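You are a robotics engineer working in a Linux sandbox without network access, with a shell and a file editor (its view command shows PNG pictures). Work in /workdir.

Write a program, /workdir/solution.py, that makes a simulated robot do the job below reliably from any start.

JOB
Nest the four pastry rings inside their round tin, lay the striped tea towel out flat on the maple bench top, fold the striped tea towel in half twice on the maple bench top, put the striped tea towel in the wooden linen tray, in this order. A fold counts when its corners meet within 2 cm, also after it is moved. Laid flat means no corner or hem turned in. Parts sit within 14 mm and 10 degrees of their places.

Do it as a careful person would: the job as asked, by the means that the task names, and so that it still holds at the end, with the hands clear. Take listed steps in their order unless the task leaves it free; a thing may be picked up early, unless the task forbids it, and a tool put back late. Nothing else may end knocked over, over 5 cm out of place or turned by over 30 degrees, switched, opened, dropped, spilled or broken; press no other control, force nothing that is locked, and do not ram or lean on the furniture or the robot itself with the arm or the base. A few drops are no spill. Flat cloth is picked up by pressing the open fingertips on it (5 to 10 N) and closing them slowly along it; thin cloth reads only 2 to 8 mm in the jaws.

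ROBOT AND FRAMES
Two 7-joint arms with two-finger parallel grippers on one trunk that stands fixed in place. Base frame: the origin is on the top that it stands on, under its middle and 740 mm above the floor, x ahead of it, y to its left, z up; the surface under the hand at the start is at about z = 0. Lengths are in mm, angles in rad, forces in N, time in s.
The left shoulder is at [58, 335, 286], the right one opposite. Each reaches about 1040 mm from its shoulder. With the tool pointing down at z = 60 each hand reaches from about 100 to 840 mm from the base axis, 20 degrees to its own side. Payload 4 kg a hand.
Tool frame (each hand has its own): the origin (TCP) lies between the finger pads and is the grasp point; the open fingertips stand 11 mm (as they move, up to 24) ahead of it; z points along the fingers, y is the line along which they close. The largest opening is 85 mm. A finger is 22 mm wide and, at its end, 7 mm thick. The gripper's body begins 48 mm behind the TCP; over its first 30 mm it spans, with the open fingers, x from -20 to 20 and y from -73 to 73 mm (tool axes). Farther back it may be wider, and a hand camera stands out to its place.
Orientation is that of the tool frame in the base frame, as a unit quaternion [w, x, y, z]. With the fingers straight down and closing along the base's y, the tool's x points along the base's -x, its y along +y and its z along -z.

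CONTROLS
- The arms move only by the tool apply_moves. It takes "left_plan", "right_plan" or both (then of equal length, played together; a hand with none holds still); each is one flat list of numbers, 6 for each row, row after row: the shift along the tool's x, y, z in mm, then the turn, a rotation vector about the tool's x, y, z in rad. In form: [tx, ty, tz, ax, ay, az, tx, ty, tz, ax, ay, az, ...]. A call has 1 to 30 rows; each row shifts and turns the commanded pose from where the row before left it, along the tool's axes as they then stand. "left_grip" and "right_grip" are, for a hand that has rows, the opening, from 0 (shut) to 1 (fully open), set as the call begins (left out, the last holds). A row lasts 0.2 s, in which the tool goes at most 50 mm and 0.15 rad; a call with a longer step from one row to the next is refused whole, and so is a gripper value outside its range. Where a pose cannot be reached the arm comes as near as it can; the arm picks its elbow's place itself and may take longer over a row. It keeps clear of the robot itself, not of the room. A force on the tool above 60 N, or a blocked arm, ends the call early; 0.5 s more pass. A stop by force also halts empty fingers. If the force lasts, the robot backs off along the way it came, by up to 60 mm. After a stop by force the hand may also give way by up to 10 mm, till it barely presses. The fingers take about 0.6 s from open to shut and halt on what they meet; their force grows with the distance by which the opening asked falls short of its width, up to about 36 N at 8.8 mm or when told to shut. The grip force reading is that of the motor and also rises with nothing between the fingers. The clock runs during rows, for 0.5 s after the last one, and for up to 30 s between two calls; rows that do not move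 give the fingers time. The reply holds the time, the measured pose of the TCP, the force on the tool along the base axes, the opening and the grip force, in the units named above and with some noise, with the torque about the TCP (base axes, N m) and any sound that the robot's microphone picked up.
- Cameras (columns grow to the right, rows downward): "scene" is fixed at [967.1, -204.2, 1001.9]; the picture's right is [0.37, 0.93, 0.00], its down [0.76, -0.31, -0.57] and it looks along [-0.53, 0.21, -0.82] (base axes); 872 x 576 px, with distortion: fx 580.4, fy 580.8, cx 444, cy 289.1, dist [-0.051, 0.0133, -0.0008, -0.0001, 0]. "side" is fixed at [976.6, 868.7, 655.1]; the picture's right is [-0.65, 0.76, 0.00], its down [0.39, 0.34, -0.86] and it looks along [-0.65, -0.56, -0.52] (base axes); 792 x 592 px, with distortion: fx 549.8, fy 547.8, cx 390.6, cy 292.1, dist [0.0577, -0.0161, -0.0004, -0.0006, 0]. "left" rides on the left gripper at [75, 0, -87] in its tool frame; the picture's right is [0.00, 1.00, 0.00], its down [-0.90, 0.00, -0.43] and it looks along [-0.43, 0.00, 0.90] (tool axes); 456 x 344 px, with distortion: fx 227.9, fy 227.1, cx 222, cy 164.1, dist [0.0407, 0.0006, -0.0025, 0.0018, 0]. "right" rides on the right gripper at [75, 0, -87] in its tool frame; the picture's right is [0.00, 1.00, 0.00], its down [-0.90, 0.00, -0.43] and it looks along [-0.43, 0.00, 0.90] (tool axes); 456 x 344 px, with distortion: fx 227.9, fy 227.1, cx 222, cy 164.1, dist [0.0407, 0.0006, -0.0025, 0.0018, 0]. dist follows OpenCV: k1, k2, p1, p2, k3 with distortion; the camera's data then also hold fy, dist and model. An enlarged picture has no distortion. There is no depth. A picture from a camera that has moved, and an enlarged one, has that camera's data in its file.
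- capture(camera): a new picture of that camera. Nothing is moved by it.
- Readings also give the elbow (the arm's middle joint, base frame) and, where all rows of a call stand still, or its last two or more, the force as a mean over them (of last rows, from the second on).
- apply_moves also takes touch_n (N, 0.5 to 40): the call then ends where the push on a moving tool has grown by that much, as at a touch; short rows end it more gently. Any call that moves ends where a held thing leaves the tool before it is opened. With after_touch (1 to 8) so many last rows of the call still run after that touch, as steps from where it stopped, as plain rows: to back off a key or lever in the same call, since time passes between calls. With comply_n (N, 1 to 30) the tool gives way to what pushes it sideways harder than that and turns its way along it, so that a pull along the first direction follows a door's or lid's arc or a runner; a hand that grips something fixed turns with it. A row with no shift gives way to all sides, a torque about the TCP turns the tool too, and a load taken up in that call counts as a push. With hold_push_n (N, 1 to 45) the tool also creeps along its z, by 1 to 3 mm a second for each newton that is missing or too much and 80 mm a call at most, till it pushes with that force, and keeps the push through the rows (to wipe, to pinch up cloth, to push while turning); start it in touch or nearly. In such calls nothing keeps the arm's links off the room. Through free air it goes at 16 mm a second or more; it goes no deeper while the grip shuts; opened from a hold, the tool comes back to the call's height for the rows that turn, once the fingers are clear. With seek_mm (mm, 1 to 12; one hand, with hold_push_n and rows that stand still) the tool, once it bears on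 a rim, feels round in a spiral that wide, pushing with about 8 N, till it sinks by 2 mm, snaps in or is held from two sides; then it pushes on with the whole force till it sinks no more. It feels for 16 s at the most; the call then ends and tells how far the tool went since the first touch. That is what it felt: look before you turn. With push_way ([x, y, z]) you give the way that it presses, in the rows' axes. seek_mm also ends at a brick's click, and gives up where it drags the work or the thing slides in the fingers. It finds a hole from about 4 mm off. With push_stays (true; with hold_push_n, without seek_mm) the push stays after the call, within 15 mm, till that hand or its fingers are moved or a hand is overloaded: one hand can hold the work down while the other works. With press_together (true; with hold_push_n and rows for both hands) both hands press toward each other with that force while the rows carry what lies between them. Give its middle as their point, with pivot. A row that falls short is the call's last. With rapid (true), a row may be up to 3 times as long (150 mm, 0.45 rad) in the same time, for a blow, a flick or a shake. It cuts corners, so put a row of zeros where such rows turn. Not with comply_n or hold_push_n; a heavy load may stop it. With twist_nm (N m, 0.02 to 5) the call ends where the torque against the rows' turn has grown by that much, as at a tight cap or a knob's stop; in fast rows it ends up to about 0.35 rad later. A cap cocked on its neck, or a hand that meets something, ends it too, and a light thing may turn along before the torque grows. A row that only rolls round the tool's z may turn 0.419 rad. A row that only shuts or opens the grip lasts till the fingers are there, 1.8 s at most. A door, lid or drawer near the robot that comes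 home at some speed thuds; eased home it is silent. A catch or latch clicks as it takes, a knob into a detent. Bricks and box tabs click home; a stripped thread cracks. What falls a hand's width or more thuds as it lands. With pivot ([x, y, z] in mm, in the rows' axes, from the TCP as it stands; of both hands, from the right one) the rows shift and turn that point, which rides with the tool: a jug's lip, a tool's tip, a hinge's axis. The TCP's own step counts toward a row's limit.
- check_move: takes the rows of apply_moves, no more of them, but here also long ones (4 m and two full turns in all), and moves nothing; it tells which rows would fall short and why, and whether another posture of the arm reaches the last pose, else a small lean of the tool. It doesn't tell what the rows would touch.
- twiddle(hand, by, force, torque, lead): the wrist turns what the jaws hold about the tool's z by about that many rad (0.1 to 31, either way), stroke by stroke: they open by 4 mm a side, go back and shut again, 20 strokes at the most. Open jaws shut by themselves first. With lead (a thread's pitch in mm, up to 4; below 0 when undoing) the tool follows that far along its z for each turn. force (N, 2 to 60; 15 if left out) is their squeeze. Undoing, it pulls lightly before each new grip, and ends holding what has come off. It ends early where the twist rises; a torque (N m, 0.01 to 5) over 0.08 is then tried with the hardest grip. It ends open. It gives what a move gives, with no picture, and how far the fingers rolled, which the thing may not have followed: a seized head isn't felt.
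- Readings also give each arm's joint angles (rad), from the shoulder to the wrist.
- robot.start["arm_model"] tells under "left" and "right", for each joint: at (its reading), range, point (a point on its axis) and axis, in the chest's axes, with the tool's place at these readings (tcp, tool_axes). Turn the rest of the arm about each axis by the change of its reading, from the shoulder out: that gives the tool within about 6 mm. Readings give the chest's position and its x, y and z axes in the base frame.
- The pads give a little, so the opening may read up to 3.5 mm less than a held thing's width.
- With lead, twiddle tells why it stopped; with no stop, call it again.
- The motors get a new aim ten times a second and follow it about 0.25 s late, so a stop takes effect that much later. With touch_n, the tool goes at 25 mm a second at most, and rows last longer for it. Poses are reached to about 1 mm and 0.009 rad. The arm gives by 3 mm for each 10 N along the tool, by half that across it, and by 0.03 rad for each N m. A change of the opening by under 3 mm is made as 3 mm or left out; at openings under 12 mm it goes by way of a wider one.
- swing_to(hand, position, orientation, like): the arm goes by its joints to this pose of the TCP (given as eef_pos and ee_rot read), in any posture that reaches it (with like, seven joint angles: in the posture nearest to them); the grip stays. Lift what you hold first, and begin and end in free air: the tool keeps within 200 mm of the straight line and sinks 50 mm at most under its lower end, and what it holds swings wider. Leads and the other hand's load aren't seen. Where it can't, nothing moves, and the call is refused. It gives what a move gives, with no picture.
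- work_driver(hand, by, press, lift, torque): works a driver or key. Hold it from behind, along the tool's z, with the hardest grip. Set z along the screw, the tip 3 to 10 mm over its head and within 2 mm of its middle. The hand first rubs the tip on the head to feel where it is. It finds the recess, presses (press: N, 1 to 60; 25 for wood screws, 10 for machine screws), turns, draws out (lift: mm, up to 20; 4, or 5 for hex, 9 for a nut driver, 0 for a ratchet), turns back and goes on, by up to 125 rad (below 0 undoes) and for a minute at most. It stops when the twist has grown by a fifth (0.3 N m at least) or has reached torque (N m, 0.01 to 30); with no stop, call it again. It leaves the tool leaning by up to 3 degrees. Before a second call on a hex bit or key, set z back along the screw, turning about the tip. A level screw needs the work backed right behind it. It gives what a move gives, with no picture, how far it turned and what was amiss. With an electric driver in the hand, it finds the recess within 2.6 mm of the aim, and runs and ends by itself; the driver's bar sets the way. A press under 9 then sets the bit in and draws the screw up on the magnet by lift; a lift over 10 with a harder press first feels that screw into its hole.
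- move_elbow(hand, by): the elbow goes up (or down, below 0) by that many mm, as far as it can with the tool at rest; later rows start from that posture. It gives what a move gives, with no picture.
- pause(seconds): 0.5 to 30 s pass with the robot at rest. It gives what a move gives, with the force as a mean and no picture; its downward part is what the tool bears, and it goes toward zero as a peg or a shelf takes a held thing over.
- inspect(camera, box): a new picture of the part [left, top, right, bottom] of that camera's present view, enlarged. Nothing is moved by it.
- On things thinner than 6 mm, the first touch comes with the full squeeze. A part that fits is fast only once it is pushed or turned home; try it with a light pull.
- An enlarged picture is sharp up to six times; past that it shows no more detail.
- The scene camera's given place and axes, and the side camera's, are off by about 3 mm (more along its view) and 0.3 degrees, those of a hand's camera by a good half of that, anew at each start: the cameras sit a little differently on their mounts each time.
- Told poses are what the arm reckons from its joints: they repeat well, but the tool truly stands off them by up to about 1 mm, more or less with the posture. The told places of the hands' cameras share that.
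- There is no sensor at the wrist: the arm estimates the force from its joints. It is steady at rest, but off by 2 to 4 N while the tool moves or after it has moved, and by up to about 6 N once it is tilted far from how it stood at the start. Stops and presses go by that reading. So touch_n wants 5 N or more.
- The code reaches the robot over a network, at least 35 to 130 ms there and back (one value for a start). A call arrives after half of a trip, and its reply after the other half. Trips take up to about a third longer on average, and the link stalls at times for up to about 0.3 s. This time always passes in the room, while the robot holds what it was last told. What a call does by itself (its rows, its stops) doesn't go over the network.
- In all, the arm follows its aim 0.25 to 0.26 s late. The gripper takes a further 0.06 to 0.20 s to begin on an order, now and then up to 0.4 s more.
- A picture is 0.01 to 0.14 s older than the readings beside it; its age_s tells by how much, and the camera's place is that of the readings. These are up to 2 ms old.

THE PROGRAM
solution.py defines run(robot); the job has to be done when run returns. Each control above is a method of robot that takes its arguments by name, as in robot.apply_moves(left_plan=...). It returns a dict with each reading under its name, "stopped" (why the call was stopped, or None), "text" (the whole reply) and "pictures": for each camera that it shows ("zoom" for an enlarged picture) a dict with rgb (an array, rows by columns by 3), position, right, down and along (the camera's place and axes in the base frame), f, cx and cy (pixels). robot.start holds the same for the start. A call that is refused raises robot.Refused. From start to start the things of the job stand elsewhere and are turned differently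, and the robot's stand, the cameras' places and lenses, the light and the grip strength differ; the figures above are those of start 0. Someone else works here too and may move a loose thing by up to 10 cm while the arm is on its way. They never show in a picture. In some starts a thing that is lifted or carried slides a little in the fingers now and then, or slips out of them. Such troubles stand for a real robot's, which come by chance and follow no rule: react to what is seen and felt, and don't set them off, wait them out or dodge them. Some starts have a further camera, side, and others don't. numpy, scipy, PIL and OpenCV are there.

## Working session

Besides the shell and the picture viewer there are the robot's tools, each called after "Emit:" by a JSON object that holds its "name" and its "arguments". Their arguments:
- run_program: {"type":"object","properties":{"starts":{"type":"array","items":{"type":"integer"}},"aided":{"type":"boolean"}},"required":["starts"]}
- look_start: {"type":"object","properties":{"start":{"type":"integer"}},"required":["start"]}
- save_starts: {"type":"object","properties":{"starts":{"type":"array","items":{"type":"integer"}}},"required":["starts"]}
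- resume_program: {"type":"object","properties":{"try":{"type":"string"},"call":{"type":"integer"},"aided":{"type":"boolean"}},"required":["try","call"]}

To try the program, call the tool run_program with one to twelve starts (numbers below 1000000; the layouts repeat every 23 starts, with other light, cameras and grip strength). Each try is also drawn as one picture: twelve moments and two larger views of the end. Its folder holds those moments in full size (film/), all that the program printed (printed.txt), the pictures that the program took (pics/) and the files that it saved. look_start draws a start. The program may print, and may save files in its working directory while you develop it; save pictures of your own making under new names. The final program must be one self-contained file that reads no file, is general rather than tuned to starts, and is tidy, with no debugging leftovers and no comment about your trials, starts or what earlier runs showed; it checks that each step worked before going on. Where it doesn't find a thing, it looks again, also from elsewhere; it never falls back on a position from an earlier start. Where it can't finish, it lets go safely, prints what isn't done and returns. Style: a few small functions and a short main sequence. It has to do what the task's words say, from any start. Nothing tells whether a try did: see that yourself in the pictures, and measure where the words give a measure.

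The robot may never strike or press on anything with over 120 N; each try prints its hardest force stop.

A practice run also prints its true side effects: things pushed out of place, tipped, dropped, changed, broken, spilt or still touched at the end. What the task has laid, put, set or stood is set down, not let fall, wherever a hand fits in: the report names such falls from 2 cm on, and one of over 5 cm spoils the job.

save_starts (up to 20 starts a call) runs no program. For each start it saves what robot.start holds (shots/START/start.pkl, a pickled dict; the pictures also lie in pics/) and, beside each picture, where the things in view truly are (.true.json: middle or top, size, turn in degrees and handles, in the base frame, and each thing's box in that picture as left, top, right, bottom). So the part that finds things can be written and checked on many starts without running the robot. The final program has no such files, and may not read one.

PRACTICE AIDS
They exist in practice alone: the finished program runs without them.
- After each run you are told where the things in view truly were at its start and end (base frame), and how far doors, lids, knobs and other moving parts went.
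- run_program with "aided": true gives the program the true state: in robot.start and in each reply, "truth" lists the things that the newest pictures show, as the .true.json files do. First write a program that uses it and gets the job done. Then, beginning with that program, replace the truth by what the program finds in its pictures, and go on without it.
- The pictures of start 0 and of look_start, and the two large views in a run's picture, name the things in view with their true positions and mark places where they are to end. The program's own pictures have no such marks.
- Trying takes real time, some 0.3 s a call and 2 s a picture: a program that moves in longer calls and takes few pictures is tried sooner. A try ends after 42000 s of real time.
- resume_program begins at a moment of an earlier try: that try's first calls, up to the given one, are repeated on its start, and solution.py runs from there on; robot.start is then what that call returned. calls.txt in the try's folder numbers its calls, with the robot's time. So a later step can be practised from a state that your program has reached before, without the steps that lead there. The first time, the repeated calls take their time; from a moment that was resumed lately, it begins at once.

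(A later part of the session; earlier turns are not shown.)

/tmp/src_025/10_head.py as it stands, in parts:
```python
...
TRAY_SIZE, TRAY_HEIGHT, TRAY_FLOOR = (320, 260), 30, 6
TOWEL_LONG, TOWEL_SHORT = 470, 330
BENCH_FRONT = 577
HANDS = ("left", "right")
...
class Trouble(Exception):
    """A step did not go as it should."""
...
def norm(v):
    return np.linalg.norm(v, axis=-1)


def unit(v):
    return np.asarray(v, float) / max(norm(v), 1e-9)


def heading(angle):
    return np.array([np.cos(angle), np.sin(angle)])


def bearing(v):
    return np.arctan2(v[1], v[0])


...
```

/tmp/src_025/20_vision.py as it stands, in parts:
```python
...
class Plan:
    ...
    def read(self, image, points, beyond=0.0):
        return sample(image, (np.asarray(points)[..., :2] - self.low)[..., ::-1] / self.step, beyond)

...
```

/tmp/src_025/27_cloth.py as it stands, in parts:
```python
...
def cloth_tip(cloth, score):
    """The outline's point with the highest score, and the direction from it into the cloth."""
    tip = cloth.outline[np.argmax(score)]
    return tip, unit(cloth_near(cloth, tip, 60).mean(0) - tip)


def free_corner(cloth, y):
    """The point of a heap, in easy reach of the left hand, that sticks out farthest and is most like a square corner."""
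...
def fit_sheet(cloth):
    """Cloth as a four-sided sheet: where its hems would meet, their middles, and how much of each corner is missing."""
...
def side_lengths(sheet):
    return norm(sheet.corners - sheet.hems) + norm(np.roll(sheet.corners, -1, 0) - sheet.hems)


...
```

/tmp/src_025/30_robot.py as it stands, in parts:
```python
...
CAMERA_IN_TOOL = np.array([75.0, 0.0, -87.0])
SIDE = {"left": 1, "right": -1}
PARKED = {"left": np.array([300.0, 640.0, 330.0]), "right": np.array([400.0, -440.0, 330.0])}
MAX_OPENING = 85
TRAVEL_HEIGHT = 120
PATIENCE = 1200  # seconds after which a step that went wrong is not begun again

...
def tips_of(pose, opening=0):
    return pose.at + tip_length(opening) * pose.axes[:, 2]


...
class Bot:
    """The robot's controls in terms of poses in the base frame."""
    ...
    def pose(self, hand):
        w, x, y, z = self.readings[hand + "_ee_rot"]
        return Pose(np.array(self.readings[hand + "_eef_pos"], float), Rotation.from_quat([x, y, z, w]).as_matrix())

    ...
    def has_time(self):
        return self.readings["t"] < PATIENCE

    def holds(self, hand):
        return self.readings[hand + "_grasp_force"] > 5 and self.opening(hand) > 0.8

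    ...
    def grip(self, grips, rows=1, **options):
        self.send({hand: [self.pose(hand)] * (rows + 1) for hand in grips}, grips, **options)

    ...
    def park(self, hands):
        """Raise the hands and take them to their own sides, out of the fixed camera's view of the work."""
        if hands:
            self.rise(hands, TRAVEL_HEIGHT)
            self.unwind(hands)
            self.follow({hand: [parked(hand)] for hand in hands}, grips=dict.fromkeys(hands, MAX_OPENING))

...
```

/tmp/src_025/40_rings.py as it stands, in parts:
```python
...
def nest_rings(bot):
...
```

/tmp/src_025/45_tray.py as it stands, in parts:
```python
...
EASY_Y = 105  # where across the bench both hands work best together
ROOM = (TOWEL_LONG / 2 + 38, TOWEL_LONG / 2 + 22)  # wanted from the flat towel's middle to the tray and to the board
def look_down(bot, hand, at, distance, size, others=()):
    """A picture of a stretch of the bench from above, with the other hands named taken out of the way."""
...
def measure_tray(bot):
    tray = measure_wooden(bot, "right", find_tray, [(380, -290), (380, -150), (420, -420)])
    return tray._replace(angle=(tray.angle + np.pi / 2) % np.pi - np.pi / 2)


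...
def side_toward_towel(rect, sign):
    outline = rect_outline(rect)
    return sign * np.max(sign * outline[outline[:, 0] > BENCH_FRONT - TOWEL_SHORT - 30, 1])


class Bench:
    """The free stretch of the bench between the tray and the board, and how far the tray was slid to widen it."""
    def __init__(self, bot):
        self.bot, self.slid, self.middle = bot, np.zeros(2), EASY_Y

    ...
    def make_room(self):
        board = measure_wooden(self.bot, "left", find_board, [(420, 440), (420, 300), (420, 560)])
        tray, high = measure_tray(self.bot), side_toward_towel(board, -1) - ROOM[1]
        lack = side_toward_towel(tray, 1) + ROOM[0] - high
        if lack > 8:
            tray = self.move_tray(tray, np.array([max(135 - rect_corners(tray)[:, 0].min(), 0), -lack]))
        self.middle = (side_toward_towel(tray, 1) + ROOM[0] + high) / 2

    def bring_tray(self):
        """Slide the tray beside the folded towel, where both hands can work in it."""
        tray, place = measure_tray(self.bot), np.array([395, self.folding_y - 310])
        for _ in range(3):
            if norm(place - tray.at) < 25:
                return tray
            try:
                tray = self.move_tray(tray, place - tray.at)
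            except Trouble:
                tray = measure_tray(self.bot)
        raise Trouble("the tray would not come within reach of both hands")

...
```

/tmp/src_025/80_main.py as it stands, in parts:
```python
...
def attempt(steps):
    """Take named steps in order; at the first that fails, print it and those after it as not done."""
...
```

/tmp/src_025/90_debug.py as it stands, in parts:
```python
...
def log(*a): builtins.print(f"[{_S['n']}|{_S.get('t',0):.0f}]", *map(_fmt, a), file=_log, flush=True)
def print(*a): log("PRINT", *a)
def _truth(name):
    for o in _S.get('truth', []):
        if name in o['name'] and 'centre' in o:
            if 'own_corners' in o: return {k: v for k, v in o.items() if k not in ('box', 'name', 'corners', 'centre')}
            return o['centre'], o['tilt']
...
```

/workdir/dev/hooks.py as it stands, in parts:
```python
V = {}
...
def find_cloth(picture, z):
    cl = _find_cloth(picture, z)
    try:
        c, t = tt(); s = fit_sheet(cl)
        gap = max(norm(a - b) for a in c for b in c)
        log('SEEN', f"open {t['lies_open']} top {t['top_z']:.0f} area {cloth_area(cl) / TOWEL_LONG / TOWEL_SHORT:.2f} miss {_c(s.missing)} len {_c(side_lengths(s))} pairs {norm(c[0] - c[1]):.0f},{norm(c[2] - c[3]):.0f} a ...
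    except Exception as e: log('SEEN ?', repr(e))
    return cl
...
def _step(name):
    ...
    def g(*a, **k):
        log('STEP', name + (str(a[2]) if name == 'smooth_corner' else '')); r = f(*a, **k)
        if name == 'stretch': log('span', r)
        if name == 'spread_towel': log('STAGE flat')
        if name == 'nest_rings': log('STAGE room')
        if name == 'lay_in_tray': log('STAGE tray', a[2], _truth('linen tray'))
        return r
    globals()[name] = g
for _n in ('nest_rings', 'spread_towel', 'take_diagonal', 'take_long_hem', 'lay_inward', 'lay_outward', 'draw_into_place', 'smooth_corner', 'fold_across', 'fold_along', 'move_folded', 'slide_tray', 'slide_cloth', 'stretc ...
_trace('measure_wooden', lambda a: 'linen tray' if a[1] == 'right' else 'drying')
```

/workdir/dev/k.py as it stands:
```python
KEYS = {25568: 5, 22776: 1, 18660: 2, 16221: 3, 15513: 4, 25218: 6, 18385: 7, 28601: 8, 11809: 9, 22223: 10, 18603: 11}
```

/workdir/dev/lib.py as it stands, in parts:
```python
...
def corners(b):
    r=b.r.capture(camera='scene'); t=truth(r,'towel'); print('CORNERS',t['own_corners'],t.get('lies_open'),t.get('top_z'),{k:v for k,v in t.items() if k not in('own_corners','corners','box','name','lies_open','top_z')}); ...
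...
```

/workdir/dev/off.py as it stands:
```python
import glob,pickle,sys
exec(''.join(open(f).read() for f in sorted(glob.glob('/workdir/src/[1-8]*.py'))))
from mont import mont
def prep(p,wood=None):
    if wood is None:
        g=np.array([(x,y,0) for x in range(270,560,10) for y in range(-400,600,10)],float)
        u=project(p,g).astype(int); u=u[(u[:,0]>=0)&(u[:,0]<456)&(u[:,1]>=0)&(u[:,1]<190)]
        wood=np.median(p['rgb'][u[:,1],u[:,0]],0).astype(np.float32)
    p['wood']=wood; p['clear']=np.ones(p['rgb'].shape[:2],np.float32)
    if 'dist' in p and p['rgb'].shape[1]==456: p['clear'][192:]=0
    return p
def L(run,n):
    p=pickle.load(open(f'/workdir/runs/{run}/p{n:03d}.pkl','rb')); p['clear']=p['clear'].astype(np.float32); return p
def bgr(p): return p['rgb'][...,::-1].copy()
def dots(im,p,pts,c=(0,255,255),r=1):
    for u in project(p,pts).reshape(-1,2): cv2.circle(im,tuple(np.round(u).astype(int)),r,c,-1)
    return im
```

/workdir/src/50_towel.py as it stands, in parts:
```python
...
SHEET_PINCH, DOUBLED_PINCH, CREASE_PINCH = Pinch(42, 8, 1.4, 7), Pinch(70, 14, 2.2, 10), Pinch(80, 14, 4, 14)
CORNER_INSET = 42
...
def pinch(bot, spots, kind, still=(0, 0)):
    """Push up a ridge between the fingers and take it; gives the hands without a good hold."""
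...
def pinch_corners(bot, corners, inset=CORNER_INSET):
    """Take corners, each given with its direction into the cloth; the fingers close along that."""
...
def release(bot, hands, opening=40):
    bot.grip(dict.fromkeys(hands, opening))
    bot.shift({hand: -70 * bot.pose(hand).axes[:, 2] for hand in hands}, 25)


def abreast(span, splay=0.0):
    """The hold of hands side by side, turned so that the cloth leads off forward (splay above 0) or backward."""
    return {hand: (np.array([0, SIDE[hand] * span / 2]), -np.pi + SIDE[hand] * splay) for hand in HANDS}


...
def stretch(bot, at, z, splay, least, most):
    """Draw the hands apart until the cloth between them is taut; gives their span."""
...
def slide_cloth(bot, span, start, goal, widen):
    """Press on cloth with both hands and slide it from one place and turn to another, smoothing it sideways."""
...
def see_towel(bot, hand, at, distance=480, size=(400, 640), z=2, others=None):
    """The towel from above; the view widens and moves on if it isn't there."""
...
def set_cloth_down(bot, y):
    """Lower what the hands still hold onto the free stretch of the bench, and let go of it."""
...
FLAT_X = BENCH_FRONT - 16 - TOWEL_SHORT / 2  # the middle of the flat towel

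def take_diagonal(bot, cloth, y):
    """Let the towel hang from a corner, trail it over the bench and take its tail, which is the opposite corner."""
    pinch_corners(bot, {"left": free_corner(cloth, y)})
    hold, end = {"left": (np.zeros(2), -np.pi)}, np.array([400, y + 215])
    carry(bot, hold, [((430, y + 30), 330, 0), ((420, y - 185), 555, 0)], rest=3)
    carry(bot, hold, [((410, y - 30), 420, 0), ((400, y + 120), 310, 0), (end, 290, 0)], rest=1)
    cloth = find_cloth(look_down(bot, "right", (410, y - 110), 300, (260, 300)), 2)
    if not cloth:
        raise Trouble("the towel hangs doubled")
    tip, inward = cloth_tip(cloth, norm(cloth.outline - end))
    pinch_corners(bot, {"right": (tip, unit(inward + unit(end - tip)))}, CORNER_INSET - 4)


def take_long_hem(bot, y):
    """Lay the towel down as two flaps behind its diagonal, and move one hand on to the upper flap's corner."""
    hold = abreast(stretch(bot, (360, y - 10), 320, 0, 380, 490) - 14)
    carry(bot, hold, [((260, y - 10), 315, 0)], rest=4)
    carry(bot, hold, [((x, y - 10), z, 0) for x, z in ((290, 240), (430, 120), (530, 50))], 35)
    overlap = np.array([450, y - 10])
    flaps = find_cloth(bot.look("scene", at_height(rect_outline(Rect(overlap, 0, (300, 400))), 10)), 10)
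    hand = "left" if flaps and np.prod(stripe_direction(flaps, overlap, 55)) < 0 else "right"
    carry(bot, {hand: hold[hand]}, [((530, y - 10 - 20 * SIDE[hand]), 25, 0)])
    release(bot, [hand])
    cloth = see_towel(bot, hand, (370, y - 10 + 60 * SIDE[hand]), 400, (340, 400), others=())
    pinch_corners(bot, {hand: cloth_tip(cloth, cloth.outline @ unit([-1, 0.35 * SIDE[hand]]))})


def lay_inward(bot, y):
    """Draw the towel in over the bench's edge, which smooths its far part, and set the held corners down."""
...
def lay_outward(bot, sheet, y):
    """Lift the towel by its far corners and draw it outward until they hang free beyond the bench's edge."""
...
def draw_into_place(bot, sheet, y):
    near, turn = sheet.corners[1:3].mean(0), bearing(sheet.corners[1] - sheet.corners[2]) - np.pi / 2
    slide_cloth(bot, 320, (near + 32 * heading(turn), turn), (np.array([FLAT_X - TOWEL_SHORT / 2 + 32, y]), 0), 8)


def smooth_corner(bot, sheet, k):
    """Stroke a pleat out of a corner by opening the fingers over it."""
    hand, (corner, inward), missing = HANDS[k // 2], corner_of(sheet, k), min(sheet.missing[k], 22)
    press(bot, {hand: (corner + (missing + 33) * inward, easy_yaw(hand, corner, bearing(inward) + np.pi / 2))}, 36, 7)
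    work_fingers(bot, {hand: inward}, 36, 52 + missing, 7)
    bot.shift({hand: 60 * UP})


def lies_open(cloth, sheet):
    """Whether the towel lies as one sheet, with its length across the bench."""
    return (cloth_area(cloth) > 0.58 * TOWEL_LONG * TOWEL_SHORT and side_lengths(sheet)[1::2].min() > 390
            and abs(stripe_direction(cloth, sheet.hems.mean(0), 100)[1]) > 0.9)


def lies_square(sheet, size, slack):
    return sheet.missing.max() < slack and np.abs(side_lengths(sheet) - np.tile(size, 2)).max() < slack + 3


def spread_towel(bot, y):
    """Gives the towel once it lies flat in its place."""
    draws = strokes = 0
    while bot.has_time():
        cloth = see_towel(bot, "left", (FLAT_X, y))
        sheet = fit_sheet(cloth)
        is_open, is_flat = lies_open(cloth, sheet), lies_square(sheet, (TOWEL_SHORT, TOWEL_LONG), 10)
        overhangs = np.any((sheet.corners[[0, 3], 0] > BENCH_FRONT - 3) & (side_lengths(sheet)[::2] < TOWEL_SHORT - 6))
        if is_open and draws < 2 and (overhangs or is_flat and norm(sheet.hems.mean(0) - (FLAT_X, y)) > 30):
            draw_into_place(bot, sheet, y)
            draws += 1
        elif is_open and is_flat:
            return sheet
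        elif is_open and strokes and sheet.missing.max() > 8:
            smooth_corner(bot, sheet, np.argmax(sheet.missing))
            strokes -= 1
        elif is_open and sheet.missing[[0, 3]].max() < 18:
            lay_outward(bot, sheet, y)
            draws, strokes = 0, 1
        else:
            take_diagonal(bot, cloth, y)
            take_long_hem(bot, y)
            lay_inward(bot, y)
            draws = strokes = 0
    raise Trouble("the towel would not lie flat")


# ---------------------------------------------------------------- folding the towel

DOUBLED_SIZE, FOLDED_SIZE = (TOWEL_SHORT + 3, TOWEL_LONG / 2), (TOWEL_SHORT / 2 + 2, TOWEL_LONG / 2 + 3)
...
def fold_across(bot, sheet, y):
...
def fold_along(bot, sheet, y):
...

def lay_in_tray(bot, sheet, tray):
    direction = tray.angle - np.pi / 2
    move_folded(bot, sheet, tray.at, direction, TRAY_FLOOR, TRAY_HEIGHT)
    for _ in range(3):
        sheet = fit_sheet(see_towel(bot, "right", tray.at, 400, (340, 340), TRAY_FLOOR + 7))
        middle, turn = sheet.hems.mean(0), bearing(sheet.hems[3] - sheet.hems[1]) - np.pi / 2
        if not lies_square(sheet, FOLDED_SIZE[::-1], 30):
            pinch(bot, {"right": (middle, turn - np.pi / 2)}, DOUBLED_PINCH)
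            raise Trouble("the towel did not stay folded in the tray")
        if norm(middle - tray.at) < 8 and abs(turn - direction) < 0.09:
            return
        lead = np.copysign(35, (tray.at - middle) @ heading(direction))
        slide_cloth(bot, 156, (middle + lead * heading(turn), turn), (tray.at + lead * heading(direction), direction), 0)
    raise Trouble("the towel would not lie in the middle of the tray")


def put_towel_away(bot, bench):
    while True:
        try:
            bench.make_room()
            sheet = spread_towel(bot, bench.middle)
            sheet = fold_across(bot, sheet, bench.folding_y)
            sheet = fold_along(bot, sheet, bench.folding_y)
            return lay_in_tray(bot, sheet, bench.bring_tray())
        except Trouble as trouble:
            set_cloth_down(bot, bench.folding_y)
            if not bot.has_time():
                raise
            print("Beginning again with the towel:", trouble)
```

```bash
cd /workdir; grep -E "SEEN|STATE|PINCH|span|PRINT|STEP|Trouble|Error" runs/028_start18/log.txt | sed 's/ S \[.*//' | cut -c1-200; sed -n '1,14p' runs/028_start18/log.txt | sed 's/j\[[^]]*\]//g' | cut -c1-110
```

```text
[17|259] SEEN open 0.87 top 23 area 0.84 miss [0,8,12,2] len [298,467,271,471] pairs 470,459 all 561 T [[603,372,-8],[582,-97,2],[336,-82,6],[276,373,2]]
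[19|259] STEP spread_towel
[21|260] SEEN open 0.87 top 23 area 0.84 miss [1,9,11,1] len [299,468,268,472] pairs 470,459 all 561 T [[603,372,-8],[582,-97,2],[336,-82,6],[276,373,2]]
[21|260] STEP draw_into_place
[21|260] STEP slide_cloth
[30|275] SEEN open 0.9 top 21 area 0.93 miss [0,11,11,3] len [336,463,293,472] pairs 470,454 all 558 T [[566,345,6],[520,-123,2],[259,-98,6],[232,355,4]]
[30|275] STEP lay_outward
[40|289] PINCH l2.5/17 r2.5/23 
[40|289] STEP stretch
[42|294] span 403.45
[49|306] SEEN open 0.83 top 8 area 0.80 miss [0,5,3,0] len [257,470,266,468] pairs 456,470 all 541 T [[593,370,-64],[584,-86,-53],[312,-88,1],[322,382,4]]
[49|306] STEP draw_into_place
[49|306] STEP slide_cloth
[58|321] SEEN open 1.0 top 9 area 1.03 miss [3,6,3,5] len [336,469,334,471] pairs 465,469 all 575 T [[569,372,6],[559,-93,2],[227,-90,1],[239,379,2]]
[60|321] STEP fold_across
[70|337] PINCH l2.5/24 r2.5/24 
[73|341] STATE hang open 0.06 top 269 pairs 6,7 all 328 [[560,-67,34],[561,-73,35],[237,-60,30],[233,-56,34]]
[75|345] STATE laid open 0.49 top 22 pairs 6,8 all 334 [[564,-2,1],[563,-8,3],[231,-13,3],[230,-5,1]]
[79|352] SEEN open 0.5 top 14 area 0.52 miss [0,0,2,4] len [336,236,332,237] pairs 6,8 all 334 T [[564,-2,1],[563,-8,3],[231,-13,3],[230,-5,1]]
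[79|352] STEP fold_along
[91|368] PINCH l3.9/19 r4.5/24 
[96|374] STATE hang open 0.08 top 185 pairs 7,18 all 25 [[154,24,37],[159,19,37],[138,17,50],[145,29,38]]
[98|376] STATE laid open 0.25 top 43 pairs 5,9 all 10 [[203,14,2],[206,10,1],[199,7,7],[197,15,3]]
[102|384] SEEN open 0.26 top 37 area 0.26 miss [8,3,5,0] len [163,242,168,236] pairs 6,9 all 10 T [[205,16,2],[209,11,1],[202,8,7],[200,16,3]]
[105|390] STEP slide_tray
[113|402] STEP lay_in_tray
[113|402] STEP move_folded
[125|421] PINCH l5.9/24 r9.5/26 
[130|429] STATE hang open 0.05 top 187 pairs 5,8 all 14 [[274,-108,39],[273,-112,36],[266,-100,40],[273,-103,38]]
[132|431] STATE laid open 0.18 top 63 pairs 2,5 all 8 [[276,-134,9],[275,-135,7],[269,-132,12],[274,-132,10]]
[136|440] SEEN open 0.25 top 40 area 0.25 miss [3,3,5,3] len [242,161,239,156] pairs 2,6 all 10 T [[270,-140,8],[271,-139,7],[263,-138,13],[268,-138,10]]
[1|244]    mv l[326,324,32] F[0,1,0] w2.5/15.4  r[326,-40,32] F[0,3,0] w2.0/15.5  16
[4|246]    mv l[326,324,26] F[0,1,6] w2.5/15.9  r[326,-39,26] F[-2,2,7] w2.0/16.1  4
[5|247]    mv l[325,327,26] F[1,-1,6] w12.9/0.0  r[323,-42,26] F[-2,2,7] w12.0/0.0  1
[6|248]    mv l[322,330,26] F[1,-2,6] w21.3/0.3  r[321,-45,26] F[1,3,7] w21.3/0.9  1
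[7|249]    mv l[319,333,25] F[2,-2,5] w29.7/1.0  r[318,-48,25] F[3,2,6] w29.7/1.8  1
[8|251]    mv l[316,336,24] F[1,0,8] w36.1/1.3  r[315,-51,24] F[0,0,7] w38.1/1.1  1
[9|252]    mv l[312,339,23] F[0,0,3] w46.5/0.8  r[312,-54,24] F[0,-1,6] w46.5/0.8  1
[10|253]    mv l[310,341,22] F[2,0,4] w54.3/0.3  r[309,-57,22] F[0,1,3] w54.9/1.0  1
[11|254]    mv l[306,344,20] F[1,1,1] w62.4/0.3  r[306,-60,20] F[0,0,3] w62.7/1.1  1
[14|256]    mv l[306,345,90] F[0,2,0] w62.4/0.1  r[305,-60,90] F[1,2,0] w62.7/0.0  2
[15|256]    mv l[306,345,119] F[1,2,-1] w62.4/0.1  r[306,-60,120] F[0,0,0] w62.7/0.0  1
[16|259]    mv l[411,142,385] F[0,3,-1] w85.1/0.0  r[400,-440,330] F[-1,0,0] w62.7/0.2  11
[17|259] SEEN open 0.87 top 23 area 0.84 miss [0,8,12,2] len [298,467,271,471] pairs 470,459 all 561 T [[603,3
[19|259] STEP spread_towel
```

View /workdir/runs/028_start18/exp.png

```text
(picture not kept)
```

```bash
cd /workdir; python3 dev/tm.py a 3 560 028_start18:79,102,136
```

```text
(no output)
```

View /workdir/v/a.png

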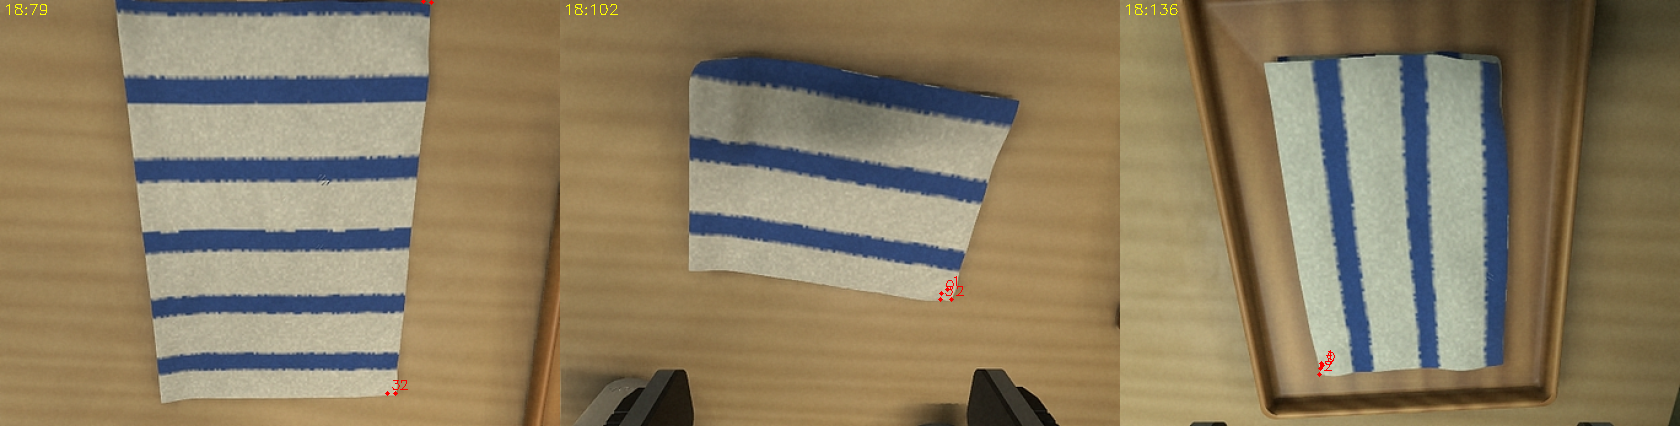

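```bash
cd /workdir; python3 - <<'EOF'
p='src/50_towel.py'; s=open(p).read()
old=s[s.index("def take_diagonal"):s.index("    carry(bot, hold, [((260, y - 10), 315, 0)], rest=4)")]
new='''def trail(bot, holder, y):
    """Let the towel hang from one hand and draw it across the bench; gives its tail, which is always a corner."""
    hold, side, tips = {holder: (np.zeros(2), -np.pi)}, SIDE[holder], tips_of(bot.pose(holder))
    end = np.array([400, y + 215 * side])
    carry(bot, hold, [(tips[:2], max(tips[2], 120), 0), ((430, y + 30 * side), 330, 0)])
    for lower in (0, 130, 230):
        way = [((x, y + aside * side), z - lower, 0)
               for x, aside, z in ((420, -185, 555), (410, -30, 420), (400, 120, 310), (400, 215, 290))]
        carry(bot, hold, way[:1], rest=3)
        carry(bot, hold, way[1:], rest=1)
        cloth = find_cloth(look_down(bot, OTHER[holder], (410, y - 110 * side), 300, (260, 300)), 2)
        if cloth and norm(cloth.outline - end).max() > 200:
            tip, inward = cloth_tip(cloth, norm(cloth.outline - end))
            return tip, unit(inward + unit(end - tip))
        bot.park([OTHER[holder]])
    raise Trouble("the towel hangs in a bundle")


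def take_diagonal(bot, y):
    """Pass the towel from hand to hand by its tail until the hands hold opposite corners; gives their span."""
    holder = next(filter(bot.holds, HANDS))
    try:
        for _ in range(4):
            if bot.holds(OTHER[holder]):
                release(bot, [OTHER[holder]])
            bot.park([OTHER[holder]])
            pinch_corners(bot, {OTHER[holder]: trail(bot, holder, y)}, CORNER_INSET - 4)
            span = stretch(bot, (360, y - 10), 320, 0, 380, 490)
            if span > 395:
                return span
            holder = OTHER[holder]
        raise Trouble("the towel stays tangled")
    except Trouble:
        set_cloth_down(bot, y)
        raise


def take_long_hem(bot, span, y):
    """Lay the towel down as two flaps behind its diagonal, and move one hand on to the upper flap's corner."""
    hold = abreast(span - 14)
'''
s=s.replace(old,new)
old=s[s.index("def spread_towel"):s.index("# ---------------------------------------------------------------- folding the towel")]
new='''def spread_towel(bot, y):
    """Gives the towel once it lies flat in its place."""
    draws, relays, strokes = 2, 1, 1
    while bot.has_time():
        if any(map(bot.holds, HANDS)):
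            take_long_hem(bot, take_diagonal(bot, y), y)
            lay_inward(bot, y)
            draws, relays, strokes = 2, 2, 0
        cloth = see_towel(bot, "left", (FLAT_X, y))
        sheet = fit_sheet(cloth)
        is_open, is_flat = lies_open(cloth, sheet), lies_square(sheet, (TOWEL_SHORT, TOWEL_LONG), 10)
        overhangs = np.any((sheet.corners[[0, 3], 0] > BENCH_FRONT - 3) & (side_lengths(sheet)[::2] < TOWEL_SHORT - 6))
        if is_open and draws and (overhangs or is_flat and norm(sheet.hems.mean(0) - (FLAT_X, y)) > 30):
            draw_into_place(bot, sheet, y)
            draws -= 1
        elif is_open and is_flat:
            return sheet
        elif is_open and strokes and sheet.missing.max() > 8:
            smooth_corner(bot, sheet, np.argmax(sheet.missing))
            strokes -= 1
        elif is_open and relays and sheet.missing[[0, 3]].max() < 18:
            lay_outward(bot, sheet, y)
            draws, relays, strokes = 2, relays - 1, 1
        else:
            pinch_corners(bot, {"left": free_corner(cloth, y)})
    raise Trouble("the towel would not lie flat")


'''
s=s.replace(old,new)
old=s[s.index("def lay_in_tray"):]
new='''def lay_in_tray(bot, sheet, tray):
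    move_folded(bot, sheet, tray.at, tray.angle - np.pi / 2, TRAY_FLOOR, TRAY_HEIGHT)
    bot.park(["left"])
    for _ in range(4):
        tray = measure_tray(bot)
        sheet = fit_sheet(see_towel(bot, "right", tray.at, 400, (340, 340), TRAY_FLOOR + 7))
        middle, turn = sheet.hems.mean(0), bearing(sheet.hems[3] - sheet.hems[1]) - np.pi / 2
        direction = tray.angle - np.pi / 2
        if not lies_square(sheet, FOLDED_SIZE[::-1], 30):
            pinch(bot, {"right": (middle, turn - np.pi / 2)}, SHEET_PINCH)
            raise Trouble("the towel did not stay folded in the tray")
        if norm(middle - tray.at) < 8 and abs(turn - direction) < 0.09:
            return
        lead = np.copysign(35, (tray.at - middle) @ heading(direction))
        slide_cloth(bot, 156, (middle + lead * heading(turn), turn), (tray.at + lead * heading(direction), direction), 0)
    raise Trouble("the towel would not lie in the middle of the tray")


def put_towel_away(bot, bench):
    for tries_left in reversed(range(12)):
        try:
            if not bench.has_room:
                set_cloth_down(bot, bench.folding_y)
                bench.make_room()
            sheet = spread_towel(bot, bench.middle)
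            sheet = fold_across(bot, sheet, bench.folding_y)
            sheet = fold_along(bot, sheet, bench.folding_y)
            return lay_in_tray(bot, sheet, bench.bring_tray())
        except Trouble as trouble:
            if not (tries_left and bot.has_time()):
                set_cloth_down(bot, bench.folding_y)
                raise
            print("Beginning again with the towel:", trouble)

'''
s=s.replace(old,new)
open(p,'w').write(s)
p='src/30_robot.py'; s=open(p).read()
s=s.replace('SIDE = {"left": 1, "right": -1}\n','SIDE = {"left": 1, "right": -1}\nOTHER = {"left": "right", "right": "left"}\n').replace("PATIENCE = 1200","PATIENCE = 1800")
open(p,'w').write(s)
p='src/45_tray.py'; s=open(p).read()
s=s.replace("self.bot, self.slid, self.middle = bot, np.zeros(2), EASY_Y","self.bot, self.slid, self.middle, self.has_room = bot, np.zeros(2), EASY_Y, False")
s=s.replace("        self.middle = (side_toward_towel(tray, 1) + ROOM[0] + high) / 2\n","        self.middle, self.has_room = (side_toward_towel(tray, 1) + ROOM[0] + high) / 2, True\n")
s=s.replace("        tray, place = measure_tray(self.bot), np.array([395, self.folding_y - 310])\n","        tray, place, self.has_room = measure_tray(self.bot), np.array([395, self.folding_y - 310]), False\n")
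open(p,'w').write(s)
p='dev/hooks.py'; s=open(p).read()
s=s.replace("'take_diagonal', 'take_long_hem'","'trail', 'take_long_hem'").replace("log('STAGE tray', a[2], _truth('linen tray'))","log('STAGE tray', [o['centre'] for o in _S.get('truth', []) if 'centre' in o and ('towel' in o['name'] or 'tray' in o['name'])])")
s=s.replace("log('STEP', name + (str(a[2]) if name == 'smooth_corner' else ''))","log('STEP', name + (str(a[2]) if name == 'smooth_corner' else a[1][0].upper() if name == 'trail' else ''))")
open(p,'w').write(s)
EOF
cat > dev/q5.py <<'EOF'
PATIENCE = 800
_move_folded = move_folded
def move_folded(bot, sheet, middle, *a): return _move_folded(bot, sheet, middle + V['off'], *a)
_carry2 = carry
def carry(bot, hold, way, step=48, rest=0, lean=None):
    if V.get('slip') and rest and len(hold) == 2:
        V['slip'][0] -= 1
        if V['slip'][0] < 0:
            hand = V.pop('slip')[1]; log('PRINT slip', hand); bot.grip({hand: 20}, 3); bot.grip({hand: 0})
    _carry2(bot, hold, way, step, rest, lean)
_run0 = _run
def _run(robot):
    global DOUBLED_PINCH, PATIENCE
    bot = Bot(robot); bench = Bench(bot)
    k = KEYS.get(int(abs(sum(robot.start['pictures']['scene']['position'])) * 10), 0)
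    DOUBLED_PINCH = DOUBLED_PINCH._replace(opening=(70, 82, 62)[k % 3])
    V.update(aided=1, off=np.array([(0, 0), (10, -9), (0, 0), (-10, 9)][k % 4])); log('gap', DOUBLED_PINCH.opening, V['off'])
    attempt({"ready": bot.calibrate, "rings": lambda: nest_rings(bot), "towel": lambda: put_towel_away(bot, bench)})
    if _S['t'] < 700:
        log('STAGE again'); tray = measure_tray(bot); PATIENCE = _S['t'] + 560; V['off'] = np.zeros(2)
        V['slip'] = [k % 3, HANDS[k // 3 % 2]] if k >= 6 else None
        pinch(bot, {"right": (tray.at, tray.angle - np.pi)}, SHEET_PINCH)
        attempt({"towel": lambda: put_towel_away(bot, bench)})
    attempt({"restore": bench.restore}); attempt({"park": lambda: bot.park(HANDS)})
EOF
python3 dev/keys.py 0,1,3,4,5,7,9,16,18,19,21,22 > dev/k.py; cat dev/k.py; ./mk.sh dev/xlib.py dev/k.py dev/hooks.py dev/q5.py
sed -i 's/    b=box(232,564,y,470); yield cloth(b\[:3\].*/    b=box(232,564,y,470); yield cloth(b[:3]+[(252,y+235),(232,y+215)],1.57); yield cloth(box(300,630,y,470),1.57)/; /yield cloth(box(260,548,y,440),1.57)/d' dev/mock.py; for l in 0 5 16; do python3 dev/mock.py $l 2>&1 | head -12; done
```

```text
KEYS = {17648: 0, 28406: 1, 22776: 2, 20315: 3, 16714: 4, 22421: 5, 20752: 6, 25218: 7, 18385: 8, 28601: 9, 22223: 10, 18603: 11}
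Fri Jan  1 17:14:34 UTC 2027
[168|263] STAGE tray [] 
[202|315] MOCK reach left P([493.0, -341.0, 36.0]) 761.39 -1.24 x30
[271|421] PRINT Beginning again with the towel: the corners of the first fold do not meet 
[288|448] PRINT Beginning again with the towel: the corners of the first fold do not meet 
[305|475] PRINT Beginning again with the towel: the corners of the first fold do not meet 
[322|503] PRINT Beginning again with the towel: the corners of the first fold do not meet 
[339|530] PRINT Beginning again with the towel: the corners of the first fold do not meet 
[356|557] PRINT Beginning again with the towel: the corners of the first fold do not meet 
[373|584] PRINT Beginning again with the towel: the corners of the first fold do not meet 
[390|611] PRINT Beginning again with the towel: the corners of the first fold do not meet 
[407|639] PRINT Beginning again with the towel: the corners of the first fold do not meet 
[424|666] PRINT Beginning again with the towel: the corners of the first fold do not meet 
[162|252] STAGE tray [] 
[266|414] PRINT Beginning again with the towel: the corners of the first fold do not meet 
[283|441] PRINT Beginning again with the towel: the corners of the first fold do not meet 
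[300|468] PRINT Beginning again with the towel: the corners of the first fold do not meet 
[317|494] PRINT Beginning again with the towel: the corners of the first fold do not meet 
[334|521] PRINT Beginning again with the towel: the corners of the first fold do not meet 
[351|548] PRINT Beginning again with the towel: the corners of the first fold do not meet 
[368|575] PRINT Beginning again with the towel: the corners of the first fold do not meet 
[385|602] PRINT Beginning again with the towel: the corners of the first fold do not meet 
[402|628] PRINT Beginning again with the towel: the corners of the first fold do not meet 
[419|655] PRINT Beginning again with the towel: the corners of the first fold do not meet 
[436|682] PRINT Beginning again with the towel: the corners of the first fold do not meet 
[169|265] STAGE tray [] 
[200|314] MOCK reach left P([494.0, -299.0, 32.0]) 730.42 -1.18 x21
[242|378] PRINT slip left 
[273|424] PRINT Beginning again with the towel: the corners of the first fold do not meet 
[290|452] PRINT Beginning again with the towel: the corners of the first fold do not meet 
[307|480] PRINT Beginning again with the towel: the corners of the first fold do not meet 
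[324|508] PRINT Beginning again with the towel: the corners of the first fold do not meet 
[341|536] PRINT Beginning again with the towel: the corners of the first fold do not meet 
[358|563] PRINT Beginning again with the towel: the corners of the first fold do not meet 
[375|591] PRINT Beginning again with the towel: the corners of the first fold do not meet 
[392|619] PRINT Beginning again with the towel: the corners of the first fold do not meet 
[409|647] PRINT Beginning again with the towel: the corners of the first fold do not meet 
```

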